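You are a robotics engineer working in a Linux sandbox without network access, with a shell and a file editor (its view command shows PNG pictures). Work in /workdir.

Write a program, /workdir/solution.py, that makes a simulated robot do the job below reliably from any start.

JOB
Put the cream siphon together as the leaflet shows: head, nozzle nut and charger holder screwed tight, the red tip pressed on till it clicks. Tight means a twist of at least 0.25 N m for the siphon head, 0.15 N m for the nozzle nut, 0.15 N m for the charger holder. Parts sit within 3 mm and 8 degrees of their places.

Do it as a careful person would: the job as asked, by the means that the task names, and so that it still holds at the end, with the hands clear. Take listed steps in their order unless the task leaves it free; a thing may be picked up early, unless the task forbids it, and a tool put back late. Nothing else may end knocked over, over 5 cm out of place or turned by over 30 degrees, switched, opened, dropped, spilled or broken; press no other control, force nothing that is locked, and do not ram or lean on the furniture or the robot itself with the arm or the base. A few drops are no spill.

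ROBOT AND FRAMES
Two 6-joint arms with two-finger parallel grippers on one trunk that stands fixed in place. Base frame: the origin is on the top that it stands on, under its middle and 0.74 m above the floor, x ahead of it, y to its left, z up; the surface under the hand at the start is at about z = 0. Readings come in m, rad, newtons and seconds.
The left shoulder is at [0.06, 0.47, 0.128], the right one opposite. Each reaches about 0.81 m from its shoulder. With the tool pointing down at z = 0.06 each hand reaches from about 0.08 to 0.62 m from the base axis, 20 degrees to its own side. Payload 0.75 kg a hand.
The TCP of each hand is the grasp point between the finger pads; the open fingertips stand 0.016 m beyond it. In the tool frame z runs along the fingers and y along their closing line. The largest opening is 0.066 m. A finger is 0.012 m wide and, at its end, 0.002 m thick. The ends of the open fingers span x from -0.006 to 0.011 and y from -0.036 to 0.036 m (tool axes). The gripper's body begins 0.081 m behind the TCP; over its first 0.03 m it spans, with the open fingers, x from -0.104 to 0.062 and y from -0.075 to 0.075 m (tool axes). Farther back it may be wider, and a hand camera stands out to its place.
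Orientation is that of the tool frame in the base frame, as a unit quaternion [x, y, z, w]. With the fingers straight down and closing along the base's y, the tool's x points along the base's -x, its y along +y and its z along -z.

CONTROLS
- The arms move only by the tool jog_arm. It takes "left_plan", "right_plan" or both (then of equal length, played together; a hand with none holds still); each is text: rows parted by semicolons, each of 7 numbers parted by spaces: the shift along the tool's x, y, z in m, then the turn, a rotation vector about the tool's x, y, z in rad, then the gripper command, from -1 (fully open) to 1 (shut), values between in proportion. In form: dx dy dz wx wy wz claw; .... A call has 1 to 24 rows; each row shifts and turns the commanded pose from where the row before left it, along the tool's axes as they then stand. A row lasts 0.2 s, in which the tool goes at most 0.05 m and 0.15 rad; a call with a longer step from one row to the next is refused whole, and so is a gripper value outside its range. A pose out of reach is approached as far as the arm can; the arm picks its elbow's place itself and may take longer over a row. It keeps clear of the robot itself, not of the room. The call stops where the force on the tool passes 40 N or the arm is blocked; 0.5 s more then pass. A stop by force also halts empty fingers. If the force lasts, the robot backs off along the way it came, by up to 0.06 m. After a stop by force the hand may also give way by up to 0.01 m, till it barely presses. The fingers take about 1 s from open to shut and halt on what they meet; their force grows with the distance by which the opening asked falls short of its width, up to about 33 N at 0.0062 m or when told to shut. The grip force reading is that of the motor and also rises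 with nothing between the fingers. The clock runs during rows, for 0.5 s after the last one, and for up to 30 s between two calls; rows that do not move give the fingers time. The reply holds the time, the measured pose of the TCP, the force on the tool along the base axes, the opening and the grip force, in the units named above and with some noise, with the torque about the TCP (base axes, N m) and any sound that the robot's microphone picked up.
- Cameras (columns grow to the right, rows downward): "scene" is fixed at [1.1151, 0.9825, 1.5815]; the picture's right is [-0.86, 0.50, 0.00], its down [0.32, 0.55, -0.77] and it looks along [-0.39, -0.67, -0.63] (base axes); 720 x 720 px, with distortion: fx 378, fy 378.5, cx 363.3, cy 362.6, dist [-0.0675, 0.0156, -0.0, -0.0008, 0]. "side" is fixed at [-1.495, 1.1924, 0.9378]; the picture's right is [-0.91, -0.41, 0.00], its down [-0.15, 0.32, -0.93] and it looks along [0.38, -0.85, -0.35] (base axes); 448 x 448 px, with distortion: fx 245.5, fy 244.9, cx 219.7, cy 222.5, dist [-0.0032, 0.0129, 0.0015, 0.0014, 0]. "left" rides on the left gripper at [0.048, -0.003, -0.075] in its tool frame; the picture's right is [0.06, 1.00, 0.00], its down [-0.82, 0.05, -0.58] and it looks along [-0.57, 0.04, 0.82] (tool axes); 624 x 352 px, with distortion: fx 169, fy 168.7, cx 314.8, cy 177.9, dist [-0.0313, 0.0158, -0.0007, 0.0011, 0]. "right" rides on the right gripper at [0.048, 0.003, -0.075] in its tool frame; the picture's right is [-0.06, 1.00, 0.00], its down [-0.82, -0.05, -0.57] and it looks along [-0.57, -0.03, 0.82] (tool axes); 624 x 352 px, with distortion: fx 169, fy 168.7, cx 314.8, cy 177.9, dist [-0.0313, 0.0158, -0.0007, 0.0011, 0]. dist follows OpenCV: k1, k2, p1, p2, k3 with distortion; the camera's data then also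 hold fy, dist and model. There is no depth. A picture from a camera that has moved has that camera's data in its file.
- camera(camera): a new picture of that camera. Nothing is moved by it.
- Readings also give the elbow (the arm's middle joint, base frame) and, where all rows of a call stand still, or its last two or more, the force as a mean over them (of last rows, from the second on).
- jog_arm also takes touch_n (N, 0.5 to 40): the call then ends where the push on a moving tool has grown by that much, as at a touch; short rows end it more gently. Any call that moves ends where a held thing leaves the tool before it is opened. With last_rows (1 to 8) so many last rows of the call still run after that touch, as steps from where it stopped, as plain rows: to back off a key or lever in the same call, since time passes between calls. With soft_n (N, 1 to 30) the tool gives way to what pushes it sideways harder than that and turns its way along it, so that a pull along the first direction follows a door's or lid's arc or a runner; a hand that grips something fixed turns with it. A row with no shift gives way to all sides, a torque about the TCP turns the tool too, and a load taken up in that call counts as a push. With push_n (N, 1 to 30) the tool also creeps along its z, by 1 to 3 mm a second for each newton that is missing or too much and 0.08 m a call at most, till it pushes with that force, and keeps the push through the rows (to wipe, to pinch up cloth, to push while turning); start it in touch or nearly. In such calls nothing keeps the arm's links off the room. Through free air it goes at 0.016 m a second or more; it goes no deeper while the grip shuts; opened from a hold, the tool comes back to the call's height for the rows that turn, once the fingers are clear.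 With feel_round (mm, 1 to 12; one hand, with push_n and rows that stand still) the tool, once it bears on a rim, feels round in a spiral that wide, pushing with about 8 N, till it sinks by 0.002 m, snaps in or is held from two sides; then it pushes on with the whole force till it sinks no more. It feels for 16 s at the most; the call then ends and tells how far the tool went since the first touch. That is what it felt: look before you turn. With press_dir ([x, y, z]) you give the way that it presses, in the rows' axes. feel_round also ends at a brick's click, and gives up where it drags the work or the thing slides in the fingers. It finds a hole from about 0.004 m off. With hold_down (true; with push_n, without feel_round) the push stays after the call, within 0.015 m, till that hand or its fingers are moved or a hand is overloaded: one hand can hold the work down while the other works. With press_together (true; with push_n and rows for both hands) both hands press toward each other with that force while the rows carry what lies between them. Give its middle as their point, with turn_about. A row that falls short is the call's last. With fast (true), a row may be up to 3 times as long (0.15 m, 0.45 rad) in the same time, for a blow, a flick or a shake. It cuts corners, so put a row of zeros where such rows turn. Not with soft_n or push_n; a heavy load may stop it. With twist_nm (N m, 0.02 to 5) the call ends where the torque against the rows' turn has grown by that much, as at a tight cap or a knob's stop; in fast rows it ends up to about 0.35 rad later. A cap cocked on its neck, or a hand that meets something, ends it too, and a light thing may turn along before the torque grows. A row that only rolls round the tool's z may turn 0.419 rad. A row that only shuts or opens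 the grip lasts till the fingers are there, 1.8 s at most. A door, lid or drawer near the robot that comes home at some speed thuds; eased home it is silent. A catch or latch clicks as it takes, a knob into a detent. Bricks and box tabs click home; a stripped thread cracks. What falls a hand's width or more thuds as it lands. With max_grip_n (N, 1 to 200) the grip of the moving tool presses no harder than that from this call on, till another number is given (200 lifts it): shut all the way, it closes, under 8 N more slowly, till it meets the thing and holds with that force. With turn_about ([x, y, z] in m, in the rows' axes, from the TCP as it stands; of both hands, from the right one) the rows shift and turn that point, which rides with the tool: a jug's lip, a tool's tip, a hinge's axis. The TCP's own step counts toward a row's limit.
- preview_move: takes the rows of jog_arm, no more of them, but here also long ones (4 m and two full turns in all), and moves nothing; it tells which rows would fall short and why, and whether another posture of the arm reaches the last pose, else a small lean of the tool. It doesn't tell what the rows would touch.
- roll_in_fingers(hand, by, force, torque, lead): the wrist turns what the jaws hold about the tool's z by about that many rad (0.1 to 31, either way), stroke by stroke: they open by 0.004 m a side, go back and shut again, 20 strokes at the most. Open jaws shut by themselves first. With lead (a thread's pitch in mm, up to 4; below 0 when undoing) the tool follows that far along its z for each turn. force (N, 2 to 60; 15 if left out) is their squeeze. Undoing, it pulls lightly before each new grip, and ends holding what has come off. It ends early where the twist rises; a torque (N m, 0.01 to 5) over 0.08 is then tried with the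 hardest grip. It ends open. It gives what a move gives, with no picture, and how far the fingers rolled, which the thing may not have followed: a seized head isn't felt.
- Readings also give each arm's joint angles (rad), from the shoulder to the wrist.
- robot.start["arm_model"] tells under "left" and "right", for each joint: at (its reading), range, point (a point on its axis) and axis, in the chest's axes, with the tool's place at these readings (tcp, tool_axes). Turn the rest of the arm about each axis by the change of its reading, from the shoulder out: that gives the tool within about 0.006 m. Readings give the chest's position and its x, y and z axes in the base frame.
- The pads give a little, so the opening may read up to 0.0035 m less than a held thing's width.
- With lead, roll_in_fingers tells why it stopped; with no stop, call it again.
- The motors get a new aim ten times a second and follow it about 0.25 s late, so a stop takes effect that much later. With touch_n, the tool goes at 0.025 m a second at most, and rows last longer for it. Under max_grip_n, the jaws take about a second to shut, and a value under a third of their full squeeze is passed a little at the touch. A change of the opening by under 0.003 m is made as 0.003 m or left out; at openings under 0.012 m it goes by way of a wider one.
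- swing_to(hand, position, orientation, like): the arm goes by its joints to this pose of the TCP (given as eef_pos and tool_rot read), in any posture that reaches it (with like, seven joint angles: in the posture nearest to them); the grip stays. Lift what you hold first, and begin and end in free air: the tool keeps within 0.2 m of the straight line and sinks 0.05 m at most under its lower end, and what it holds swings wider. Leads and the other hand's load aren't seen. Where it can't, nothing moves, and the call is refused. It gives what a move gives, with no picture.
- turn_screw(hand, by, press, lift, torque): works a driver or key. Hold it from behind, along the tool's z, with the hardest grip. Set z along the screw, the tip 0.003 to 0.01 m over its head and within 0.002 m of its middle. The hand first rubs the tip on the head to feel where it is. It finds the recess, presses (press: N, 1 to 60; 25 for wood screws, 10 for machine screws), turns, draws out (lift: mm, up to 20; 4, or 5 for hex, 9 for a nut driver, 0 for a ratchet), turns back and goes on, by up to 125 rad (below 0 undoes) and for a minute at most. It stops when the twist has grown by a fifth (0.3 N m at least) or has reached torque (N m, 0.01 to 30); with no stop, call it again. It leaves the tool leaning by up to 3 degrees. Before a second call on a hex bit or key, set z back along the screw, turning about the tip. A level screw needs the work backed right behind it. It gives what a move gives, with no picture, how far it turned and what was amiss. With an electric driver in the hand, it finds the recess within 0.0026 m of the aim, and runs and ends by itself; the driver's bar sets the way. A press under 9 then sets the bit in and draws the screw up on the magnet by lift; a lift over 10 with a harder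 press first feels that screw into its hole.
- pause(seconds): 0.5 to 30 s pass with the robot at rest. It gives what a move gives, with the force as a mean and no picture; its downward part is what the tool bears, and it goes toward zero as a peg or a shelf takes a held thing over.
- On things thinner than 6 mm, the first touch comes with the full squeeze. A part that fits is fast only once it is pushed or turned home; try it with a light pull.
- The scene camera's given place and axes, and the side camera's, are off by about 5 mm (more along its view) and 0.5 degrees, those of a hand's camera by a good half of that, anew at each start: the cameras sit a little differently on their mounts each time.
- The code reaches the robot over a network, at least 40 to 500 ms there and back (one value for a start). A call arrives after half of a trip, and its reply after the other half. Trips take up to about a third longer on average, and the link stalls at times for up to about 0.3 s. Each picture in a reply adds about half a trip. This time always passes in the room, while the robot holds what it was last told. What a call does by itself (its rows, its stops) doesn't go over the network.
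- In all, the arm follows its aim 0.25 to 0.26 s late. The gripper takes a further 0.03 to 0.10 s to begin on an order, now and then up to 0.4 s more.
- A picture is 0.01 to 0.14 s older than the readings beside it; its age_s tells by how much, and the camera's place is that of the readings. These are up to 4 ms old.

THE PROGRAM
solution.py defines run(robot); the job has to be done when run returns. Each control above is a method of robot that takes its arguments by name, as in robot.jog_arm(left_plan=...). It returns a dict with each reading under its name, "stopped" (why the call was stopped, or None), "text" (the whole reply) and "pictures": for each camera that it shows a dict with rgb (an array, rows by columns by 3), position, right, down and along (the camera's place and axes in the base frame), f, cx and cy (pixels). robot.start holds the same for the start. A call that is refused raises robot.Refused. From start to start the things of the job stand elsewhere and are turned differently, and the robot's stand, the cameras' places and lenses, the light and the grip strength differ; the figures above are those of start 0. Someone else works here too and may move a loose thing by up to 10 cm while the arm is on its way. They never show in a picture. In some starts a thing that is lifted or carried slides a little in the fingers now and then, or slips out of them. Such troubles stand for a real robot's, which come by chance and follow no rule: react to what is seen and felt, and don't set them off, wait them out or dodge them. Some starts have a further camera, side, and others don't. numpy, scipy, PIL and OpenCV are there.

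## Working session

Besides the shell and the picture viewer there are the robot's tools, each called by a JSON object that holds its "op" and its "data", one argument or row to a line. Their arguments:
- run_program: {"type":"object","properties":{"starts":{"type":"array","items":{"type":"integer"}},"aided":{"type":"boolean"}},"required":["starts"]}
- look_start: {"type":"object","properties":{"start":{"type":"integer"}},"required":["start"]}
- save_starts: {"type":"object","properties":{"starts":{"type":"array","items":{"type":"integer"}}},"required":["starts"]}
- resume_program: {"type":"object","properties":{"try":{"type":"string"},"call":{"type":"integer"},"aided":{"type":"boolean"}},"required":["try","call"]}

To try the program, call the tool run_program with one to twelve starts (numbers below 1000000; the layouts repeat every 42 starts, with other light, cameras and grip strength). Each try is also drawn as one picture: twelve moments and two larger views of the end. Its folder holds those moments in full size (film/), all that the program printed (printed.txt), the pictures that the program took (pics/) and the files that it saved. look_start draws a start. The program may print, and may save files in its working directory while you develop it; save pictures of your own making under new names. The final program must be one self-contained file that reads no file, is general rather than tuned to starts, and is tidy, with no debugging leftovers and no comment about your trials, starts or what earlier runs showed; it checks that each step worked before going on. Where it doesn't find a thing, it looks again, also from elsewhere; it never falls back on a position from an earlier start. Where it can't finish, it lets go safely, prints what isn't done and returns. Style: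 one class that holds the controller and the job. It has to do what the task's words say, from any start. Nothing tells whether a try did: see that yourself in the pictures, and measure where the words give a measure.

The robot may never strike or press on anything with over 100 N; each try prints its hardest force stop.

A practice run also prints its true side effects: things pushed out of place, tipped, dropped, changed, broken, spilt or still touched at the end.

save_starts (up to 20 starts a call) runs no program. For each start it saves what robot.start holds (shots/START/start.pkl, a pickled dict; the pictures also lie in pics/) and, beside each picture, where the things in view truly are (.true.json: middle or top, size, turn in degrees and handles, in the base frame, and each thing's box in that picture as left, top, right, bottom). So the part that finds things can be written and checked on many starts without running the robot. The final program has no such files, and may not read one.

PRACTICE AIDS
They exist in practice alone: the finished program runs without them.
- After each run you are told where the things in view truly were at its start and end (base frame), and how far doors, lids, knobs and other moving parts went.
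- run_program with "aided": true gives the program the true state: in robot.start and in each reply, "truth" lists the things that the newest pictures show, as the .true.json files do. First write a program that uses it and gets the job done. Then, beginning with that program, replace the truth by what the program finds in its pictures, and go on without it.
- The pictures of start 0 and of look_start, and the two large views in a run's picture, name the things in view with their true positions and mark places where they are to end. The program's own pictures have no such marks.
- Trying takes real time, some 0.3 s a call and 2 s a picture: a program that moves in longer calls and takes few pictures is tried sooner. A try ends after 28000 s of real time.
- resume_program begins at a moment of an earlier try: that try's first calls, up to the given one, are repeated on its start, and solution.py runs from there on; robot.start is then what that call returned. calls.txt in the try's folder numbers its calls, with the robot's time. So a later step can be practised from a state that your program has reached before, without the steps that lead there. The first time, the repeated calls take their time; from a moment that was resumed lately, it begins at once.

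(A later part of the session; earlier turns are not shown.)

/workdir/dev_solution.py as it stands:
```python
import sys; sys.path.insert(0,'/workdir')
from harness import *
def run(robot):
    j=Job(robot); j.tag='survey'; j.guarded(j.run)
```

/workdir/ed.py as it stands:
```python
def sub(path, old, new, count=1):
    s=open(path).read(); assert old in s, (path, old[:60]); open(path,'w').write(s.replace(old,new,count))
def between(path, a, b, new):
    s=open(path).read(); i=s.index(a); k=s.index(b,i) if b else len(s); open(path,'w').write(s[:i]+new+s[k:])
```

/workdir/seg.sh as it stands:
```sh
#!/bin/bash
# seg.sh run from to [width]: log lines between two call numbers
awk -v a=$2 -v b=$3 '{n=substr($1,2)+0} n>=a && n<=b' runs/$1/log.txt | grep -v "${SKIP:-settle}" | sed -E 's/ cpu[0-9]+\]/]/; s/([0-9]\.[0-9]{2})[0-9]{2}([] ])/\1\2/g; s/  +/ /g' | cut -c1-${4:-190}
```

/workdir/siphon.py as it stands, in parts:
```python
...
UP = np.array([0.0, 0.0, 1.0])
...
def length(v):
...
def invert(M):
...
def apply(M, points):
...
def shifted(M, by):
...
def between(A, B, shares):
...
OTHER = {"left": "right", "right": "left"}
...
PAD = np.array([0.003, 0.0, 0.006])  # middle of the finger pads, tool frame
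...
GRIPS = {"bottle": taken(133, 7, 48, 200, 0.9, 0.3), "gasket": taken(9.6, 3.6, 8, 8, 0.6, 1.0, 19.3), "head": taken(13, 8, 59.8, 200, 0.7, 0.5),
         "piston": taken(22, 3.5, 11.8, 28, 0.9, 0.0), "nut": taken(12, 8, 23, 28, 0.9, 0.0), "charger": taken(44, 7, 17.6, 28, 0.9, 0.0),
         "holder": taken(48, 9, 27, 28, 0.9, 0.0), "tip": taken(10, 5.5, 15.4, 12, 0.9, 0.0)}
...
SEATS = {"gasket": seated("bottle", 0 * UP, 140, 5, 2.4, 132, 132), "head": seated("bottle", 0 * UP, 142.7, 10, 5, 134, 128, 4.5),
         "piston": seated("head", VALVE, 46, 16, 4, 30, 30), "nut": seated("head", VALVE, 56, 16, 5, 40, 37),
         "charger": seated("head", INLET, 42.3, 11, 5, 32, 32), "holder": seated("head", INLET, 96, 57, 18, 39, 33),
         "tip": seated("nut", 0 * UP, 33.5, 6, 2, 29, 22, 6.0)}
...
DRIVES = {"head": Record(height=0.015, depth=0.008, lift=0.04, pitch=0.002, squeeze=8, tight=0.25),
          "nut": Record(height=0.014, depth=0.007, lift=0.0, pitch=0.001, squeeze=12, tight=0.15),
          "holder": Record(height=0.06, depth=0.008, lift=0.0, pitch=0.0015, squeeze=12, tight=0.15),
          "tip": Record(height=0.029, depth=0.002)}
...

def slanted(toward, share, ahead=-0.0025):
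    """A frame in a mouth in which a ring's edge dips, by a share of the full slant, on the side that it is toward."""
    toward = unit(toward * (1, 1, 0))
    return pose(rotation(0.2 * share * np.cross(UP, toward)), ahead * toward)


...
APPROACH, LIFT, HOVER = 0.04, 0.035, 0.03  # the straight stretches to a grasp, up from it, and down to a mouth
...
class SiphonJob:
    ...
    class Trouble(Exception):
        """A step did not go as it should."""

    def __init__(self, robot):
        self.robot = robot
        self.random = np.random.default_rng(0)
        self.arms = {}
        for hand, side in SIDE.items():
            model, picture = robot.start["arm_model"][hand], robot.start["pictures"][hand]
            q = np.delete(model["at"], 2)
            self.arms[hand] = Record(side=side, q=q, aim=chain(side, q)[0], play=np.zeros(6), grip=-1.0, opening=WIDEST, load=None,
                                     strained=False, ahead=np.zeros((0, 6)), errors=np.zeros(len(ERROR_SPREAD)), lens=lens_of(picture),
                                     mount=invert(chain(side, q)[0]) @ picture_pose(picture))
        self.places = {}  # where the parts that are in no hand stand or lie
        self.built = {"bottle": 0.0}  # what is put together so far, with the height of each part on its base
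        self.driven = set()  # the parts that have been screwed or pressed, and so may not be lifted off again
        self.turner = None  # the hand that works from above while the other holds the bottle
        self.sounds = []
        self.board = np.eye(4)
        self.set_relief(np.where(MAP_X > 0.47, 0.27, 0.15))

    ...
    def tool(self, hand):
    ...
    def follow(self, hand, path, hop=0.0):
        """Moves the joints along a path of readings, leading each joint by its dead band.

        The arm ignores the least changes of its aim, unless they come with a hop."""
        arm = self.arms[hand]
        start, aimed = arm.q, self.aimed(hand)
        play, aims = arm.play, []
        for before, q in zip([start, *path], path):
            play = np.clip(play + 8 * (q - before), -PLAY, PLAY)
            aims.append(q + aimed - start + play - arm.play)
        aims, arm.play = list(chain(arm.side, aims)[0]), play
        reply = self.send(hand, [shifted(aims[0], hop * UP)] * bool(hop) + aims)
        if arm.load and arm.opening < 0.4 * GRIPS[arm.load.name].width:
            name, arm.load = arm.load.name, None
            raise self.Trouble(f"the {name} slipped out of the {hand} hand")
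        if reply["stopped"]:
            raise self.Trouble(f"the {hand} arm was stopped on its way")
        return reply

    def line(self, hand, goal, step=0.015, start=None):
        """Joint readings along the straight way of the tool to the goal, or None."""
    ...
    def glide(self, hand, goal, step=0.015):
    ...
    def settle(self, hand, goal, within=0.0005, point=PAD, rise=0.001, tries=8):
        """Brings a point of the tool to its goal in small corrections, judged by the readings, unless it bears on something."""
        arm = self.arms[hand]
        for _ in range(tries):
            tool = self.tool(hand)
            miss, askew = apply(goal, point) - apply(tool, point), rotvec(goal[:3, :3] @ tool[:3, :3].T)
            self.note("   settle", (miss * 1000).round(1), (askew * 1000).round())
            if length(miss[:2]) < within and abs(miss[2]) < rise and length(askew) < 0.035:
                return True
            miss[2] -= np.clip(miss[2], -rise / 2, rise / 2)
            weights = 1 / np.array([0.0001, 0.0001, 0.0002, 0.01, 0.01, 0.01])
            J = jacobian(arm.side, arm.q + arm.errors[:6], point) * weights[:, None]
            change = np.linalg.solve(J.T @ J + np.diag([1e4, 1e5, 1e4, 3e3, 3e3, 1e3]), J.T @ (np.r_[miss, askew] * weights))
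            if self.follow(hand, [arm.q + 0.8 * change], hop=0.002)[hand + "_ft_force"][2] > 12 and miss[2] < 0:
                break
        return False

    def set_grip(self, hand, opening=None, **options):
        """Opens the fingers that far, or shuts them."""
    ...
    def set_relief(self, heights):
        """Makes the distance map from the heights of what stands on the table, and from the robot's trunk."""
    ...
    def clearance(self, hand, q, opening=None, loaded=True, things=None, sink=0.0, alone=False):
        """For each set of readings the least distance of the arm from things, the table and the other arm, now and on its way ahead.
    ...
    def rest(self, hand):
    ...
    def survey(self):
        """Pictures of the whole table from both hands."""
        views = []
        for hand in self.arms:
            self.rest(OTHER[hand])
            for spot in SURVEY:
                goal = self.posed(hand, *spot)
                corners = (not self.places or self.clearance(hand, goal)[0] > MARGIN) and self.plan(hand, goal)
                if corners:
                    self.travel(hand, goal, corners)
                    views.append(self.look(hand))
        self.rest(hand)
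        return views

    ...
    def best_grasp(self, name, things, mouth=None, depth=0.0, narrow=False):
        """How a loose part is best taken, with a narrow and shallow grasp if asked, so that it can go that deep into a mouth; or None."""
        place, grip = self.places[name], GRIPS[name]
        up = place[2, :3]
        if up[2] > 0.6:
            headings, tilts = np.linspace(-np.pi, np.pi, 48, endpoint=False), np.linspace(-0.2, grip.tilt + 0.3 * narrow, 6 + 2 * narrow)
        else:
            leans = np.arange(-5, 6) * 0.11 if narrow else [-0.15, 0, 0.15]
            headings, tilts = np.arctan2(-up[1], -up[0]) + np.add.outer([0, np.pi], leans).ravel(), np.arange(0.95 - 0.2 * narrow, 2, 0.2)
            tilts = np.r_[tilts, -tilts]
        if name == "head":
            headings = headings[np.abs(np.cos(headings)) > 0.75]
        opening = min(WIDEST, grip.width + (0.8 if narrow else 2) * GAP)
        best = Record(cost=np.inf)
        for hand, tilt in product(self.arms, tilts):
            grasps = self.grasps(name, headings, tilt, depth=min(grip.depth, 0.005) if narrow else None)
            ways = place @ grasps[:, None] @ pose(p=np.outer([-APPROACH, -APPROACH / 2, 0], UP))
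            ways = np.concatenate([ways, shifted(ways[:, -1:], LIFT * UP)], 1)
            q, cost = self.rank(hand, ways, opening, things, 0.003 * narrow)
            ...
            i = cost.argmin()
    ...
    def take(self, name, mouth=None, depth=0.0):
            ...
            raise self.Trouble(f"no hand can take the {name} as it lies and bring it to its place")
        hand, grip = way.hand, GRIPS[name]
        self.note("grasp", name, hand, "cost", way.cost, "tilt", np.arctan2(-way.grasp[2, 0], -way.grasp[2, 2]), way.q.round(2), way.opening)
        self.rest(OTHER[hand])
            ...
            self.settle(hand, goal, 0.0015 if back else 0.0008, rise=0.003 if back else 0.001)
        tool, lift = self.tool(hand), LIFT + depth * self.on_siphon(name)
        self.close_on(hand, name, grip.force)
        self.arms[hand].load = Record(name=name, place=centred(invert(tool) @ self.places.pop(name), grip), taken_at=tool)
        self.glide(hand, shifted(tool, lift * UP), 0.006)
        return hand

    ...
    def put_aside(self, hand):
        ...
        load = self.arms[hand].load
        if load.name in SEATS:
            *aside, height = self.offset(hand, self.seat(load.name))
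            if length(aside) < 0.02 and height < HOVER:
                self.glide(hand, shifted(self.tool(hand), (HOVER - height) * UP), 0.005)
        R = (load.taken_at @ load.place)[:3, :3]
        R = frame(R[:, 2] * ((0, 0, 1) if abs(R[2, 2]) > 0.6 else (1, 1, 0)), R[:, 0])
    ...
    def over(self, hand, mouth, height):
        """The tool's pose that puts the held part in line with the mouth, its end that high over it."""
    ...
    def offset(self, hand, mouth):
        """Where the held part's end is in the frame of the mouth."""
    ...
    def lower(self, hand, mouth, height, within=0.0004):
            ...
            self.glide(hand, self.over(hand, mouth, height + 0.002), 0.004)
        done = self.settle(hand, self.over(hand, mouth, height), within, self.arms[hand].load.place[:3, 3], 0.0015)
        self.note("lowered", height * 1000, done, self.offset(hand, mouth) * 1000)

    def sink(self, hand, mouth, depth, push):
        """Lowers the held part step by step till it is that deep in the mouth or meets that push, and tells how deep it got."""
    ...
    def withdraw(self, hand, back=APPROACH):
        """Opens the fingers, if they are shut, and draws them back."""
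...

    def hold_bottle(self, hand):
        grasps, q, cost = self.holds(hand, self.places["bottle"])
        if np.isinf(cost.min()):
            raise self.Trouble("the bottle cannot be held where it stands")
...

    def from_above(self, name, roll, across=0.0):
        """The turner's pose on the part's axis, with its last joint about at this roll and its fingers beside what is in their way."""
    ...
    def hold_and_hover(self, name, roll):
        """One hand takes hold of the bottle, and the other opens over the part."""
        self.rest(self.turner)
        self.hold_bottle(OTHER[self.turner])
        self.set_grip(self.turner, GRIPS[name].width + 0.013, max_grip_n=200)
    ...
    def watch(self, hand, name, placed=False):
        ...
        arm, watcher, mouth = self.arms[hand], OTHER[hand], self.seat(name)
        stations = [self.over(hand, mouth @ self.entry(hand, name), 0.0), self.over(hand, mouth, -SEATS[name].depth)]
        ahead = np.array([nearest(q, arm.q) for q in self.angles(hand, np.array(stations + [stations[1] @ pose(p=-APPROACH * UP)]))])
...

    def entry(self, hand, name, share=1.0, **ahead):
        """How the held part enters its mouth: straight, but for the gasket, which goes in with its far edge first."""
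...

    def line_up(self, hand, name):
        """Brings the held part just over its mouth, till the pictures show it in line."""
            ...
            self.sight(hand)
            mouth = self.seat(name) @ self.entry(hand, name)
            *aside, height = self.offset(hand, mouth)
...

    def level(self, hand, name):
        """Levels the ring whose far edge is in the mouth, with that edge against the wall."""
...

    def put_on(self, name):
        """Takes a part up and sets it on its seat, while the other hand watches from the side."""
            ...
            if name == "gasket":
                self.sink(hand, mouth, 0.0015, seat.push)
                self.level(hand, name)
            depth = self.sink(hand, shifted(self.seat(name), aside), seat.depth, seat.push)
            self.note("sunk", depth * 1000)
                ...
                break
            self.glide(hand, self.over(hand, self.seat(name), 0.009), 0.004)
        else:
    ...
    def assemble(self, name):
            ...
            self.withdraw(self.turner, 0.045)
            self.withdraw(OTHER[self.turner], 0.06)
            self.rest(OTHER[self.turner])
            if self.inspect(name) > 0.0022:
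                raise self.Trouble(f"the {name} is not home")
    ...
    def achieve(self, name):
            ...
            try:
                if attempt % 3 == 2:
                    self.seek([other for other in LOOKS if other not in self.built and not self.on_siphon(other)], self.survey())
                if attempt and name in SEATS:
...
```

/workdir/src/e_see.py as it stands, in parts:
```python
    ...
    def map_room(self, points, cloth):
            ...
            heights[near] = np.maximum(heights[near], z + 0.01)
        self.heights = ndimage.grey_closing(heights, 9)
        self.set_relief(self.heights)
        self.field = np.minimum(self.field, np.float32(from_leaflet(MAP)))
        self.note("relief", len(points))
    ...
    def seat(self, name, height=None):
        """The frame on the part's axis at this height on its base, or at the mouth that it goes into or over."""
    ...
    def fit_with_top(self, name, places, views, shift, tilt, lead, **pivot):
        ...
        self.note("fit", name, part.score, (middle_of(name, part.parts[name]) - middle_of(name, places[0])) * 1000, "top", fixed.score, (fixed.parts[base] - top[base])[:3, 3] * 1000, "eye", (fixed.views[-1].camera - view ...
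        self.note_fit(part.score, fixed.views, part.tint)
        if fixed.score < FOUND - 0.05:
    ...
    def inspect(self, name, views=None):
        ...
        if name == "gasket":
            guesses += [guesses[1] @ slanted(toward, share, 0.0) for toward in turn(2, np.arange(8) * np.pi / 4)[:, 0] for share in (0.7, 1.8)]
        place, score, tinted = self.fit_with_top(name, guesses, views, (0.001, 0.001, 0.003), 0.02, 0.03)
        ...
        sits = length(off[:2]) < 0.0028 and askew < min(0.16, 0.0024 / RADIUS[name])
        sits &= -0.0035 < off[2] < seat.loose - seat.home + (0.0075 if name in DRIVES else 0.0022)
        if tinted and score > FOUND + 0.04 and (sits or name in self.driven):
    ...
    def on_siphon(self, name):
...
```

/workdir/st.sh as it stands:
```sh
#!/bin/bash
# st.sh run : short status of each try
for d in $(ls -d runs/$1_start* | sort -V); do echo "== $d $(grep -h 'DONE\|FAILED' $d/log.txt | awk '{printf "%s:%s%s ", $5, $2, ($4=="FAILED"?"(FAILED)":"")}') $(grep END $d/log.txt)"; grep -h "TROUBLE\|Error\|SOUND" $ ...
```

```bash
cd /workdir && cat solution.py; sed -n 85,90p src/b_parts.py; ls runs | tail -40; ./seg.sh 027_start11 0 2000 170 | grep -v "match\|found\|calibrated" | head -120
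```

```text
import sys; sys.path.insert(0,'/workdir')
from harness import *
class X(Job):
    def put_on(j,name):
        seat=SEATS[name]
        j.locate(name); hand=j.take(name,j.seat(name),seat.depth); j.bring(hand,j.seat(name),seat.depth); j.watch(hand,name)
        for k,off in enumerate([(0,0),(1.3,0),(-1.3,0),(0,1.3),(0,-1.3)]):
            if k: j.glide(hand,j.over(hand,j.seat(name),0.009),0.004)
            mouth=j.line_up(hand,name); d=np.r_[off,0]*MM; B=j.places['bottle']; j.stand(shifted(B,d))
            j.sink(hand,shifted(mouth,d),0.0015,seat.push); j.level(hand,name); depth=j.sink(hand,j.seat(name),seat.depth,seat.push)
            j.look(OTHER[hand]); j.note('RES',off,depth*1000,tr(j,name)[1:],tr(j,'bottle')[1:]); j.stand(B)
        j.let_go(hand); j.inspect(name,[j.look(hand),j.look(OTHER[hand])]); j.built[name]=seat.home
def run(robot):
    j=X(robot); j.tag='survey'
    j.guarded(lambda:(j.take_stock(),j.achieve('bottle'),j.achieve('gasket')))
# Each part's z runs from the end that goes on first to the end that stays on top.
SHAPES = {
    "bottle": [solid([(0, 0, 0), (30, 0, 1), (30, 9, 1), (29.9, 107, 0), (28.5, 115, 0), (24.2, 123, 0), (24, 140, 1),
                      (21.4, 140, 1), (21.4, 100, 0), (0, 100, 0)])],
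    "gasket": [solid([(15.8, 0, 1), (20.3, 0, 1), (20.3, 8.3, 0), (23.3, 8.3, 1), (23.3, 11, 1), (15.8, 11, 1)])],
    "head": [solid([(0, 15, 0), (25, 15, 0), (25, 0, 1), (29.9, 0, 1), (29.9, 15, 0.3), (29.9, 22, 0), (26.9, 28.3, 1), (0, 28.3, 0)]),
017_start13
017_start14
017_start15
017_start4
017_start5
017_start6
017_start7
017_start8
017_start9
018_start0
019_start0
020_start0
021_start0
022_start1
022_start2
022_start3
022_start4
023_start2
024_start1
024_start10
024_start11
024_start12
024_start13
024_start14
024_start15
024_start5
024_start6
024_start7
024_start8
024_start9
025_start11
025_start14
025_start7
025_start9
026_start11
026_start14
026_start5
026_start8
027_start11
027_start8
[47 98s] gap -0.001266
[47 98s] leaflet 174 [ 0.45 -0.06 0.12] [-0.85 0.16 0.50] [-0.18 -0.98 0. ] [-0.22 0.14] 0.2375
[47 98s] relief 4
[47 98s] CHECKPOINT before_bottle 47
[52 123s] refit built 0.75 [-0.45 1.11 -0.46] 7.239e-15
[52 123s] spot (np.float64(1.7937436887358071), np.int64(107), 'right') [ 0.205 -0.09 0.01 ] 0.61 0.1138
[52 123s] grasp bottle right cost 0.35 tilt 0.02 [0.9 0.25 1.36 0.02 1.52 1.85] 0.064
[55 128s] refit bottle 0.773 [ 0.26 -1.51 0.39]
[59 133s] refit bottle 0.75 [-0.172 0.14 0.32]
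[65 143s] width bottle 0.0468
[66 145s] bring 0.15 [1.19 0.16 1.52 0.02 1.45 1.88]
[68 151s] lowered 8 True [0.00 0.30 8.94]
[69 152s] sink [-1.50 0.68 5.83] 0 7.688 -1.4
[70 153s] sink [ 0.93 -0.02 3.06] 0 7.688 -0.4
[71 155s] sink [1.32 1.15 1.14] 0.12 7.688 8.9
[72 156s] sink [1.60 1.72 0.97] 2.868 7.688 9.3
[73 157s] sink [1.60 1.72 0.97] 5.868 7.688 15.7
[74 158s] sink [2.14 1.53 0.90] 8.757 7.688 17.6
[82 172s] refit built 0.71 [0.63 1.19 0.002 ] -1.983e-15
[83 176s] DONE bottle ('bottle', [0.209, -0.087, 0.08], 87.0, 0, [0.01, 0.15])
[83 176s] CHECKPOINT before_gasket 83
[88 190s] grasp gasket left cost 2.174 tilt 0.44 [ 1.23 0.24 1.88 -0.2 1.41 2.87] 0.024
[91 197s] refit gasket 0.62 [-1.22 2.35 -0.50]
[93 200s] refit gasket 0.63 [-0.15 -0.10 0.24]
[98 208s] width gasket 0.0081
[99 212s] STOPPED jog_arm stopped in row 6 (left hand): the held thing left the tool; the commanded pose is now the measured one
[99 212s] TROUBLE the gasket slipped out of the left hand
[109 238s] refit built 0.65 [-0.82 -0.137 -0.24] 3.418e-16
[114 250s] fit gasket 0.41 [-0.09 0.03 -2.32] top 0.69 [0.90 0.00 1.28] eye [ 0.84 -0.59 1.15] tint 0 
[114 250s] inspect gasket 0.41 [-0.95 0.29 -3.60] 0.03894
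[114 250s] truth ('gasket', [0.195, 0.227, 0.016], -7.0, 0, [0.01, 0.021]) ('bottle', [0.209, -0.087, 0.08], 87.0, 0, [0.01, 0.15])
[165 362s] grasp gasket left cost 2.113 tilt 0.44 [ 0.92 0.2 1.95 0.07 1.41 -2.91] 0.024
[168 367s] refit gasket 0.56 [-1.36 0.70 -0.72]
[170 369s] refit gasket 0.59 [-0.49 0.06 0.41]
[173 375s] width gasket 0.0081
[174 377s] bring 1.04 [ 1.35 0.47 1.06 -0.01 1.16 -0.08]
[181 393s] fit gasket 0.66 [ 0.90 -1.63 1.05] top 0.62 [ 0.27 -2.03 -1.62] eye [ 2.65 -1.52 -0.04] tint 0.81 
[181 393s] offset [-0.97 2.65 28.80] [ 0.00 -0.01]
[182 398s] lowered 10 True [-1.19 -1.30 10.501 ]
[184 398s] fit gasket 0.62 [-0.19 0.18 -0.03] top 0.61 [-0.06 -0.07 -0.668 ] eye [ 2.56 -1.51 -0.74] tint 0.86 
[184 398s] offset [-1.32 -0.64 10.83] [ 0.215 -0.02]
[186 403s] lowered 3.5 True [ 0.30 -0.19 2.79 ]
[188 403s] fit gasket 0.65 [-0.13 0.19 0.09] top 0.60 [0.01 0.10 0.35] eye [ 2.24 -1.33 -0.59] tint 0.88 
[188 403s] offset [ 0.36 -0.05 2.63] [ 0.20 -0.026 ]
[189 406s] sink [ 0.14 -0.36 -0.15] 0 7.506 2.2
[190 407s] sink [-0.651 0.23 -1.60] 0.16 7.506 1.6
[191 409s] level [-0.57 0.16 -0.156 ] [-2.8, 8.2, -3.5]
[192 410s] level [ 0.45 -0.41 -3.38] [3.0, -10.8, 3.2]
[193 412s] level [ 0.96 -0.39 -1.45] [1.8, -10.0, 2.4]
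[194 414s] level [ 1.71 -1.33 0.07] [2.7, -9.4, 5.3]
[195 415s] sink [ 1.35 -0.816 0.059 ] 2.971 7.858 3.5
[196 416s] sink [ 0.94 -0.47 0.02] 5.915 7.858 2.4
[197 417s] sink [ 0.89 -0.93 -0.05] 8.799 7.858 14.8
[199 418s] RES (0, 0) 0.05561 ([0.209, -0.087, 0.155], 120.0, 1, [0.149, 0.161]) ([0.208, -0.087, 0.08], 86.0, 0, [0.01, 0.15])
[202 421s] fit gasket 0.59 [0.08 0.30 0.27] top 0.578 [-0.38 -0.68 0.388 ] eye [ 2.622 -1.36 0.02] tint 0.93 
[202 421s] offset [2.657 3.07 2.98] [-0.00 -0.00]
[209 432s] lowered 10 True [-0.07 -0.265 10.37]
[211 432s] fit gasket 0.63 [-0.12 -0.36 -0.51] top 0.60 [ 0.03 -0.49 -0.68] eye [ 2.43 -1.82 -0.60] tint 0.89 
[211 432s] offset [-0.24 -0.00 10.15] [0.20 0.02]
[219 445s] lowered 3.5 True [-0.042 -0.20 3.343 ]
[221 445s] fit gasket 0.67 [-0.04 0.18 0.11] top 0.61 [-0.19 0.35 0.43] eye [ 2.11 -1.41 -0.42] tint 0.89 
[221 445s] offset [ 0.35 -0.20 3.05] [ 0.20 -0.01]
[222 448s] sink [-0.10 0.21 -0.59] 0 7.568 2.2
[223 449s] sink [ 1.41 0.40 -1.69] 0.25 7.568 1.9
[224 450s] level [-0.98 -0.18 -0.59] [-3.0, 9.4, -3.0]
[225 452s] level [-0.46 -0.04 -3.21] [2.7, -10.9, 3.1]
[226 454s] level [ 0.79 -0.53 -1.56] [1.8, -10.5, 4.1]
[227 456s] level [ 0.772 -1.063 0.13] [1.3, -8.3, 5.0]
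[228 457s] sink [ 0.85 -0.98 0.194 ] 3.083 7.875 2.1
[229 458s] sink [ 0.79 -1.05 -0.01] 5.768 7.875 4.1
[230 459s] sink [ 0.70 -1.143 -0.09] 8.645 7.875 13.9
[232 460s] RES (1.3, 0) 0.09764 ([0.21, -0.088, 0.155], 120.0, 3, [0.148, 0.161]) ([0.208, -0.087, 0.08], 85.0, 0, [0.01, 0.15])
[235 462s] fit gasket 0.61 [ 0.02 0.08 -0.40] top 0.59 [0.39 0.28 0.25] eye [ 2.32 -1.19 0.06] tint 0.92 
[235 462s] offset [4.40 0.72 6.20] [0.00 0.00]
[240 471s] lowered 10 True [-0.05 -0.177 8.80]
[242 471s] fit gasket 0.67 [-0.16 -0.21 -0.30] top 0.60 [ 0.086 -0.45 -0.52] eye [ 2.51 -1.63 -0.502 ] tint 0.88 
[242 471s] offset [0.04 0.29 8.69] [0.20 0.02]
[251 486s] lowered 3.5 False [ 0.91 -0.11 3.41]
[253 486s] fit gasket 0.67 [-0.12 0.11 0.05] top 0.603 [-0.20 0.14 0.02] eye [ 1.86 -1.37 -0.76] tint 0.88 
[253 486s] offset [0.93 0.14 3.12] [ 0.20 -0.01]
[257 493s] lowered 3.5 True [-0.15 -0.09 2.983 ]
[259 493s] fit gasket 0.66 [-0.02 0.12 0.07] top 0.61 [ 0.24 -0.02 0.24] eye [ 2.44 -1.48 -0.44] tint 0.89 
[259 493s] offset [-0.08 0.15 2.77] [ 0.20 -0.01]
[260 496s] sink [ 1.38 1.04 -1.05] 0 7.554 2.7
[261 498s] level [-1.16 0.48 -0.13] [-2.7, 9.6, -2.4]
[262 499s] level [ 1.06 -1.058 -2.92] [2.1, -10.0, 2.4]
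[263 501s] level [ 1.29 -1.29 -1.20] [2.7, -9.9, 3.8]
[264 503s] level [ 1.57 -0.73 0.44] [2.5, -9.3, 4.7]
[265 504s] sink [ 1.15 -0.77 0.61] 3.255 7.858 2.8
[266 505s] sink [ 0.06 -0.99 -0.40] 4.721 7.858 3.7
[267 506s] sink [ 0.196 -0.953 -0.553] 7.504 7.858 10.8
[269 507s] RES (-1.3, 0) 0.553 ([0.207, -0.088, 0.154], 120.0, 1, [0.148, 0.16]) ([0.209, -0.088, 0.08], 85.0, 0, [0.01, 0.15])
[272 510s] fit gasket 0.63 [ 0.05 -0.06 0.07] top 0.59 [0.37 0.18 0.02] eye [ 2.796 -1.33 -0.33 ] tint 0.93 
[272 510s] offset [1.28 0.09 4.31] [-0.00 0.00]
[279 521s] lowered 3.5 True [-0.14 0.04 3.18]
[281 521s] fit gasket 0.67 [-0.03 -0.04 -0.14] top 0.61 [-0.213 -0.32 0.01] eye [ 2.50 -1.62 -0.43] tint 0.90 
[281 521s] offset [0.48 0.20 2.78] [0.19 0.02]
[282 524s] sink [ 1.32 -0.90 -0.24] 0 7.657 -4.1
[283 526s] sink [ 0.52 -0.72 -0.72] 1.535 7.657 3.3
[284 527s] sink [ 0.00 0.31 -3.68] 0 7.657 5.4
[285 528s] level [-2.13 1.99 -1.70] [-2.9, 9.0, -3.1]
[286 530s] level [-0.11 -1.08 -3.10] [1.5, -9.9, 3.5]
[287 532s] level [ 0.65 -1.42 -1.14] [2.2, -10.6, 3.0]
[288 533s] level [ 1.902 -0.49 0.59] [1.2, -9.1, 5.5]
[289 534s] sink [ 2.00 -0.54 0.71] 3.18 7.811 3
[290 536s] sink [ 1.18 -1.43 0.586 ] 5.993 7.811 6.1
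[291 537s] sink [ 0.11 -1.30 0.24] 8.48 7.811 11.7
[293 538s] RES (0, 1.3) -0.24 ([0.21, -0.086, 0.156], 120.0, 1, [0.15, 0.162]) ([0.208, -0.087, 0.08], 86.0, 0, [0.01, 0.15])
[296 540s] fit gasket 0.63 [-0.08 -0.14 -0.22] top 0.60 [-0.19 0.453 -0.02] eye [ 3.05 -1.77 -0.28] tint 0.92 
[296 540s] offset [ 3.75 -0.55 2.75] [ 0.00 -0.002 ]
[304 553s] lowered 3.5 False [ 0.694 -0.30 1.54]
[306 553s] fit gasket 0.66 [ 0.03 0.078 -0.05] top 0.60 [-0.56 0.11 -0.02] eye [ 2.16 -1.55 -0.32] tint 0.89 
[306 553s] offset [ 1.34 -0.29 1.45] [0.19 0.01]
[307 557s] lowered 3.5 True [ 0.61 -0.274 2.64]
[309 557s] fit gasket 0.67 [-0.04 0.09 0.07] top 0.59 [-0.05 0.01 0.18] eye [ 2.13 -1.53 -0.19] tint 0.886 
[309 557s] offset [ 0.28 -0.25 2.48] [0.19 0.01]
[310 560s] sink [ 1.38 -0.53 -0.58] 0 7.618 -3.5
[311 561s] sink [ 1.00 -0.01 -2.81] 0 7.618 2.3
[312 562s] level [-1.73 0.90 -2.14] [-2.3, 8.9, -2.4]
[313 564s] level [ 0.58 -0.55 -2.41] [2.9, -10.3, 3.6]
```

```bash
cd /workdir && python t29.py gasket 024 | head -80; ./st.sh 024 6
```

```text
024_1 [125 -0.2,0.6,2.3(-3) -0.2,0.1,1.7(0) -0.5,-0.4,-2.0(-3) 0.3,-0.6,-1.7(2) 1.3,-0.6,-3.9(8) 1.1,0.1,-3.8(10)
      -> [('25.0', '0', '[0.132, 0.143]'), ('-127.0', '0', '[0.0, 0.14]')]
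024_5 [136 -0.2,1.3,2.5(-3) -0.8,0.4,-1.1(0) 1.0,-0.1,-2.8(4) -0.0,0.2,-3.2(9) -0.3,0.3,-3.5(8)
      -> [('-94.0', '5', '[0.144, 0.161]'), ('-148.0', '0', '[0.01, 0.15]')]
024_6 [141 0.2,2.1,2.3(1) -0.7,0.1,-2.0(3) -0.0,-0.8,-4.8(3)
      -> [('79.0', '0', '[0.142, 0.153]'), ('-74.0', '0', '[0.01, 0.15]')]
024_7 [128 -0.1,-0.5,0.8(1) 0.1,-0.9,-1.8(8) -0.8,1.5,-2.1(13) -1.0,1.6,-2.2(17)
      -> [('116.0', '0', '[0.142, 0.153]'), ('104.0', '0', '[0.01, 0.15]')]
024_8 [145 0.3,-0.1,0.5(1) -0.8,-0.0,-1.7(1) -0.3,0.2,-2.2(6) -0.2,0.1,-3.0(5) 0.1,0.1,-4.8(10)
      -> [('-147.0', '1', '[0.145, 0.158]'), ('-47.0', '0', '[0.01, 0.15]')]
024_9 [115 -1.2,-0.2,-1.0(-3) -0.7,-0.3,-2.7(0) -0.2,0.5,-4.7(3)
      -> [('25.0', '0', '[0.142, 0.153]'), ('-157.0', '0', '[0.01, 0.15]')]
024_10 [119 0.7,-1.0,0.7(2) 0.5,0.3,-1.8(3) 0.1,0.6,-5.3(3)
      -> [('101.0', '0', '[0.142, 0.153]'), ('-75.0', '0', '[0.01, 0.15]')]
024_11 [115 -1.5,-0.7,2.6(-1) -0.2,-0.4,2.7(0)
024_11 [133 -1.2,-0.5,-1.3(2) -1.3,-0.4,-1.4(3) -1.1,-0.3,-1.2(3) -1.1,-0.3,-1.2(2)
      -> [('172.0', '1', '[0.148, 0.16]'), ('68.0', '0', '[0.01, 0.15]')]
      -> [('172.0', '1', '[0.148, 0.16]'), ('68.0', '0', '[0.01, 0.15]')]
      -> [('173.0', '20', '[0.139, 0.165]'), ('48.0', '0', '[0.01, 0.15]')]
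      -> [('173.0', '20', '[0.139, 0.165]'), ('48.0', '0', '[0.01, 0.15]')]
      -> [('173.0', '20', '[0.139, 0.165]'), ('48.0', '0', '[0.01, 0.15]')]
      -> [('173.0', '20', '[0.139, 0.165]'), ('48.0', '0', '[0.01, 0.15]')]
      -> [('173.0', '20', '[0.139, 0.165]'), ('48.0', '0', '[0.01, 0.15]')]
024_12 [123 0.9,1.2,0.7(2) 0.1,0.8,-0.9(3) -0.3,-0.1,-3.0(8) 1.5,0.5,-3.1(19) 1.2,0.5,-3.2(21)
      -> [('29.0', '0', '[0.142, 0.153]'), ('-157.0', '0', '[0.01, 0.15]')]
024_13 [193 -0.1,0.2,-1.5(1) -0.0,-0.3,-5.1(2)
      -> [('170.0', '0', '[0.142, 0.153]'), ('-66.0', '0', '[0.01, 0.15]')]
024_14 [119 0.9,-0.3,2.4(1) 0.8,0.5,1.7(0) -0.2,0.5,-1.2(0) -1.0,-2.9,-1.3(9) -0.6,-1.7,-1.4(10) -0.3,-0.8,-1.7(10)
      -> [('-124.0', '2', '[0.147, 0.16]'), ('25.0', '0', '[0.01, 0.15]')]
      -> [('-124.0', '2', '[0.147, 0.16]'), ('25.0', '0', '[0.01, 0.15]')]
024_14 [176 0.8,-0.2,-0.4(2) 0.4,-0.2,-2.8(1) -0.7,0.7,-3.9(7) -0.5,0.4,-4.1(16) -0.5,0.5,-4.0(15)
      -> [('-111.0', '0', '[0.142, 0.153]'), ('24.0', '0', '[0.01, 0.15]')]
024_15 [131 0.6,0.8,1.8(1) 0.3,-0.0,-0.8(3) 0.1,-0.1,-3.6(3) 0.4,0.6,-6.0(12)
      -> [('157.0', '0', '[0.142, 0.153]'), ('63.0', '0', '[0.01, 0.15]')]
== runs/024_start1 bottle:156s gasket:232s head:438s piston:592s nut:798s charger:875s holder:1070s tip:1201s  [815 1201s cpu61] END wall 3365
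[801 1172s cpu61] SOUND heard: snap
== runs/024_start5 bottle:167s gasket:254s head:681s piston:800s nut:1043s charger:1124s holder:1695s(FAILED)  [1015 1695s cpu84] END wall 4564
[763 1133s cpu50] TROUBLE no hand can take the holder and bring it to its place
[783 1187s cpu55] TROUBLE no hand can take the holder and bring it to its place
[850 1327s cpu63] TROUBLE no hand can take the holder and bring it to its place
[869 1379s cpu67] TROUBLE no hand can take the holder and bring it to its place
[889 1430s cpu71] TROUBLE the holder is not where it lay
[995 1641s cpu80] TROUBLE no hand can take the holder and bring it to its place
== runs/024_start6 bottle:156s gasket:256s head:488s piston:641s nut:912s charger:990s holder:1428s tip:1571s  [941 1571s cpu71] END wall 4754
[636 1004s cpu48] TROUBLE no hand can take the holder and bring it to its place
[656 1060s cpu53] TROUBLE no hand can take the holder and bring it to its place
[926 1538s cpu71] SOUND heard: snap
== runs/024_start7 bottle:169s gasket:270s head:525s piston:903s nut:1186s charger:1260s holder:1547s tip:1705s  [944 1705s cpu70] END wall 4840
[351 636s cpu36] SOUND heard: thud, thud
[352 638s cpu36] SOUND heard: thud
[354 638s cpu36] TROUBLE the piston does not sit right
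[927 1662s cpu69] SOUND heard: snap
== runs/024_start8 bottle:144s gasket:231s head:527s piston:1959s(FAILED)  [1242 1959s cpu95] END wall 4362
[415 576s cpu35] TROUBLE the right arm was stopped on its way
[437 628s cpu38] SOUND heard: thud
[441 636s cpu39] TROUBLE the bottle is not where it stood
[644 987s cpu56] TROUBLE the bottle is nowhere to be seen
[782 1211s cpu65] TROUBLE the bottle is nowhere to be seen
[920 1434s cpu73] TROUBLE the bottle is nowhere to be seen
== runs/024_start9 bottle:143s gasket:214s head:422s piston:506s nut:675s charger:745s holder:956s tip:1114s  [736 1114s cpu58] END wall 3340
[322 495s cpu37] SOUND heard: thud
[721 1085s cpu57] SOUND heard: snap
== runs/024_start10 bottle:153s gasket:234s head:442s piston:556s nut:801s charger:894s holder:1354s tip:1517s  [954 1517s cpu73] END wall 5188
[697 1044s cpu57] TROUBLE the holder does not go onto its seat
[937 1476s cpu72] SOUND heard: snap
== runs/024_start11 bottle:183s gasket:2211s(FAILED)  [1016 2211s cpu82] END wall 4050
[137 275s cpu19] TROUBLE the gasket does not sit right
[167 352s cpu21] TROUBLE the bottle is not where it stood
[375 815s cpu36] TROUBLE the gasket is nowhere to be seen
[523 1136s cpu46] TROUBLE the gasket is nowhere to be seen
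[674 1468s cpu56] TROUBLE the gasket is nowhere to be seen
[868 1891s cpu72] TROUBLE the gasket is nowhere to be seen
== runs/024_start12 bottle:139s gasket:219s head:429s piston:506s nut:746s charger:835s holder:1024s tip:1179s  [805 1179s cpu59] END wall 3748
[788 1144s cpu58] SOUND heard: snap
== runs/024_start13 bottle:255s gasket:329s head:546s piston:610s nut:1237s(FAILED)  [716 1237s cpu75] END wall 2789
[60 113s cpu15] TROUBLE the bottle slipped out of the right hand
[409 642s cpu38] TROUBLE the right arm was stopped on its way
[447 724s cpu42] TROUBLE the right arm was stopped on its way
[527 871s cpu53] TROUBLE the right arm was stopped on its way
[559 930s cpu57] TROUBLE the right arm was stopped on its way
[593 995s cpu61] TROUBLE the right arm was stopped on its way
== runs/024_start14 bottle:170s gasket:348s head:586s piston:685s nut:937s charger:1033s holder:1305s tip:1967s  [1041 1967s cpu76] END wall 5519
[123 237s cpu17] TROUBLE the gasket does not sit right
[810 1455s cpu54] TROUBLE the right arm was stopped on its way
[855 1561s cpu59] TROUBLE the right hand missed the tip
[944 1748s cpu65] TROUBLE the right arm was stopped on its way
[980 1829s cpu70] TROUBLE the right hand missed the tip
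[1026 1932s cpu75] SOUND heard: snap
== runs/024_start15 bottle:146s gasket:233s head:420s piston:542s nut:797s charger:866s holder:1073s tip:1208s  [805 1208s cpu63] END wall 3725
[789 1172s cpu62] SOUND heard: snap
```

```bash
cd /workdir && cp -r src src_v4 && cat > e1.py <<'EOF'
from ed import *
# gasket: tuck without levelling
between('src/h_job.py','    def level(self, hand, name):','    def put_on(self, name):','''    def tuck(self, hand, name):
        """Dips the ring's far edge into the mouth and brings it to the wall. Returns the line on which the rest of it goes in."""
        self.sink(hand, self.entry(hand, name), 0.0015, SEATS[name].push)
        self.glide(hand, self.over(hand, self.entry(hand, name, ahead=0.001), -0.002), 0.003)
        return self.entry(hand, name, 0.65, 0.001)

''')
between('src/h_job.py','    def entry(self, hand, name','    def line_up(','''    def entry(self, hand, name, share=1.0, ahead=-0.0025):
        """The line on which the held part enters its mouth: straight, but for the gasket, which goes in with its far edge first."""
        mouth = self.seat(name)
        toward = -apply(invert(mouth) @ self.over(hand, mouth, 0.0), PAD)
        return mouth @ slanted(toward, share, ahead) if name == "gasket" else mouth

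''')
sub('src/h_job.py','self.over(hand, mouth @ self.entry(hand, name), 0.0)','self.over(hand, self.entry(hand, name), 0.0)')
sub('src/h_job.py','mouth = self.seat(name) @ self.entry(hand, name)','mouth = self.entry(hand, name)')
sub('src/h_job.py','''                self.sink(hand, mouth, 0.0015, seat.push)
                self.level(hand, name)
            depth = self.sink(hand, shifted(self.seat(name), aside), seat.depth, seat.push)''','''                mouth = self.tuck(hand, name)
            depth = self.sink(hand, shifted(mouth, aside), seat.depth, seat.push)''')
sub('src/h_job.py','self.glide(hand, self.over(hand, self.seat(name), 0.009), 0.004)','self.glide(hand, self.over(hand, self.entry(hand, name), 0.009), 0.004)')
sub('src/b_parts.py','def slanted(toward, share, ahead=-0.0025):','def slanted(toward, share, ahead=0.0):')
sub('src/e_see.py','slanted(toward, share, 0.0)','slanted(toward, share)')
sub('src/e_see.py','(0.0075 if name in DRIVES else 0.0022)','(0.0075 if name in DRIVES else 0.0045 if name == "gasket" else 0.0022)')
# re-take with the bottle held
sub('src/f_hands.py','for hand, tilt in product(self.arms, tilts):','for hand, tilt in product([self.turner] if self.on_siphon(name) else self.arms, tilts):')
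sub('src/f_hands.py','''        hand, grip = way.hand, GRIPS[name]
''','''        hand, grip, lodged = way.hand, GRIPS[name], self.on_siphon(name)
''')
sub('src/f_hands.py','''        self.rest(OTHER[hand])
        self.set_grip(hand, way.opening, max_grip_n=200)
''','''        (self.hold_bottle if lodged else self.rest)(OTHER[hand])
        self.set_grip(hand, way.opening, max_grip_n=200)
''')
sub('src/f_hands.py','''        tool, lift = self.tool(hand), LIFT + depth * self.on_siphon(name)
''','''        tool = self.tool(hand)
''')
sub('src/f_hands.py','''        self.glide(hand, shifted(tool, lift * UP), 0.006)
        return hand''','''        self.glide(hand, shifted(tool, (LIFT + depth * lodged) * UP), 0.006)
        if lodged:
            self.leave_bottle(OTHER[hand])
        return hand''')
sub('src/g_screw.py','''    def hold_bottle(self, hand):
''','''    def hold_bottle(self, hand):
        self.rest(OTHER[hand])
''')
sub('src/g_screw.py','''        self.rest(self.turner)
        self.hold_bottle(''','''        self.hold_bottle(''')
sub('src/g_screw.py','''    def from_above(''','''    def leave_bottle(self, hand):
        self.withdraw(hand, 0.06)
        self.rest(hand)

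    def from_above(''')
sub('src/h_job.py','''            self.withdraw(OTHER[self.turner], 0.06)
            self.rest(OTHER[self.turner])
''','''            self.leave_bottle(OTHER[self.turner])
''')
# put_aside
sub('src/f_hands.py','''        if load.name in SEATS:
            *aside, height = self.offset(hand, self.seat(load.name))
            if length(aside) < 0.02 and height < HOVER:
                self.glide(hand, shifted(self.tool(hand), (HOVER - height) * UP), 0.005)
''','''        for _ in range(4):
            if self.clearance(hand, self.arms[hand].q, alone=True)[0] < 0.01:
                self.glide(hand, shifted(self.tool(hand), 0.022 * UP), 0.005)
''')
sub('src/h_job.py','''            try:
                if attempt % 3 == 2:''','''            try:
                if any(arm.load for arm in self.arms.values()):
                    raise self.Trouble("what a hand holds could not be put down")
                if attempt % 3 == 2:''')
# slip: keep the place when it was just lifted
sub('src/d_motion.py','''            name, arm.load = arm.load.name, None
            raise self.Trouble(f"the {name} slipped out of the {hand} hand")''','''            load, arm.load = arm.load, None
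            if length((self.tool(hand) - load.taken_at)[:2, 3]) < 0.03:
                self.places[load.name] = load.taken_at @ load.place
            raise self.Trouble(f"the {load.name} slipped out of the {hand} hand")''')
# note-only variables
sub('src/f_hands.py','''        done = self.settle(hand, self.over''','''        self.settle(hand, self.over''')
sub('src/f_hands.py','''height * 1000, done, self.offset''','''height * 1000, self.offset''')
sub('src/d_motion.py','''length(askew) < 0.035:
                return True''','''length(askew) < 0.035:
                break''')
sub('src/d_motion.py','''                break
        return False
''','''                break
''')
sub('src/e_see.py','''        self.heights = ndimage.grey_closing(heights, 9)
        self.set_relief(self.heights)
''','''        self.set_relief(ndimage.grey_closing(heights, 9))
''')
EOF
python e1.py && ./build.sh && grep -n "settle(" src/*.py
cat > strip.py <<'EOF'
"""builds the final solution from siphon.py: drops the notes, and reports unused names"""
import ast,sys,re
src=open('/workdir/siphon.py').read(); lines=src.split('\n'); tree=ast.parse(src); drop=set()
for n in ast.walk(tree):
    if isinstance(n,ast.Expr) and isinstance(n.value,ast.Call) and isinstance(n.value.func,ast.Attribute) and n.value.func.attr in ('note','note_fit'):
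        drop|=set(range(n.lineno-1,n.end_lineno))
    if isinstance(n,ast.FunctionDef) and n.name in ('note','note_fit'): drop|=set(range(n.lineno-1,n.end_lineno))
out='\n'.join(l for i,l in enumerate(lines) if i not in drop)
out=re.sub(r'\n{4,}','\n\n\n',out).rstrip()+'\n'
tree=ast.parse(out)
for f in ast.walk(tree):
    if isinstance(f,ast.FunctionDef):
        st={n.id for n in ast.walk(f) if isinstance(n,ast.Name) and isinstance(n.ctx,ast.Store)}|{a.arg for a in f.args.args}
        ld={n.id for n in ast.walk(f) if isinstance(n,ast.Name) and isinstance(n.ctx,ast.Load)}
        if st-ld-{'_'}: print('unused in',f.name,st-ld-{'_'})
loads={n.id for n in ast.walk(tree) if isinstance(n,ast.Name) and isinstance(n.ctx,ast.Load)}|{n.attr for n in ast.walk(tree) if isinstance(n,ast.Attribute) and isinstance(n.ctx,ast.Load)}
defs={n.name for n in ast.walk(tree) if isinstance(n,(ast.FunctionDef,ast.ClassDef))}|{t.id for n in tree.body if isinstance(n,ast.Assign) for t in ast.walk(n) if isinstance(t,ast.Name) and isinstance(t.ctx,ast.Store)}
defs|={n.attr for n in ast.walk(tree) if isinstance(n,ast.Attribute) and isinstance(n.ctx,ast.Store)}|{(a.asname or a.name) for n in tree.body if isinstance(n,(ast.Import,ast.ImportFrom)) for a in n.names}
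defs|={k.arg for n in ast.walk(tree) if isinstance(n,ast.Call) and getattr(n.func,'id','')=='Record' for k in n.keywords if k.arg}
print('never read:',defs-loads-{'__init__'})
print(len(out.split('\n')),'lines, longest',max(map(len,out.split('\n'))))
open(sys.argv[1] if len(sys.argv)>1 else '/workdir/final.py','w').write(out)
EOF
python strip.py; tail -15 final.py
```

```text
src/d_motion.py:137:    def settle(self, hand, goal, within=0.0005, point=PAD, rise=0.001, tries=8):
src/f_hands.py:90:            self.settle(hand, goal, 0.0015 if back else 0.0008, rise=0.003 if back else 0.001)
src/f_hands.py:126:                self.settle(hand, goal, 0.002, tries=5)
src/f_hands.py:162:        self.settle(hand, self.over(hand, mouth, height), within, self.arms[hand].load.place[:3, 3], 0.0015)
src/f_hands.py:223:        self.settle(hand, goal, 0.005, rise=0.006)
src/g_screw.py:15:            self.settle(hand, goal, 0.001, rise=0.003)
src/g_screw.py:73:            self.settle(self.turner, goal, 0.002 if up else 0.0008, UP * (FINGERTIP - DRIVES[name].depth), 0.004 if up else 0.0015)
unused in best_views {'self'}
unused in grasps {'self'}
never read: set()
2024 lines, longest 156
                print(f"{name}: {trouble}")
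            finally:
                self.clear_hands()
        return False

    def run(self):
        self.take_stock()
        steps = ["bottle", *SEATS]
        while steps and self.achieve(steps[0]):
            steps.pop(0)
        print("Not done: " + ", ".join(steps) if steps else "The siphon is put together.")


def run(robot):
    SiphonJob(robot).run()
```

```bash
cd /workdir && cat > e2.py <<'EOF'
from ed import *
sub('src/f_hands.py','''            if self.clearance(hand, self.arms[hand].q, alone=True)[0] < 0.01:
                self.glide(hand, shifted(self.tool(hand), 0.022 * UP), 0.005)
''','''            rise = self.line(hand, shifted(self.tool(hand), 0.022 * UP), 0.005)
            if rise is not None and self.clearance(hand, self.arms[hand].q, alone=True)[0] < 0.01:
                self.follow(hand, rise)
''')
EOF
python e2.py && ./build.sh && cp dev_solution.py solution.py && du -sh runs && df -h . | tail -1
```

```text
5.8G	runs
/dev/vda        252G  7.6G   74G  10% /
```

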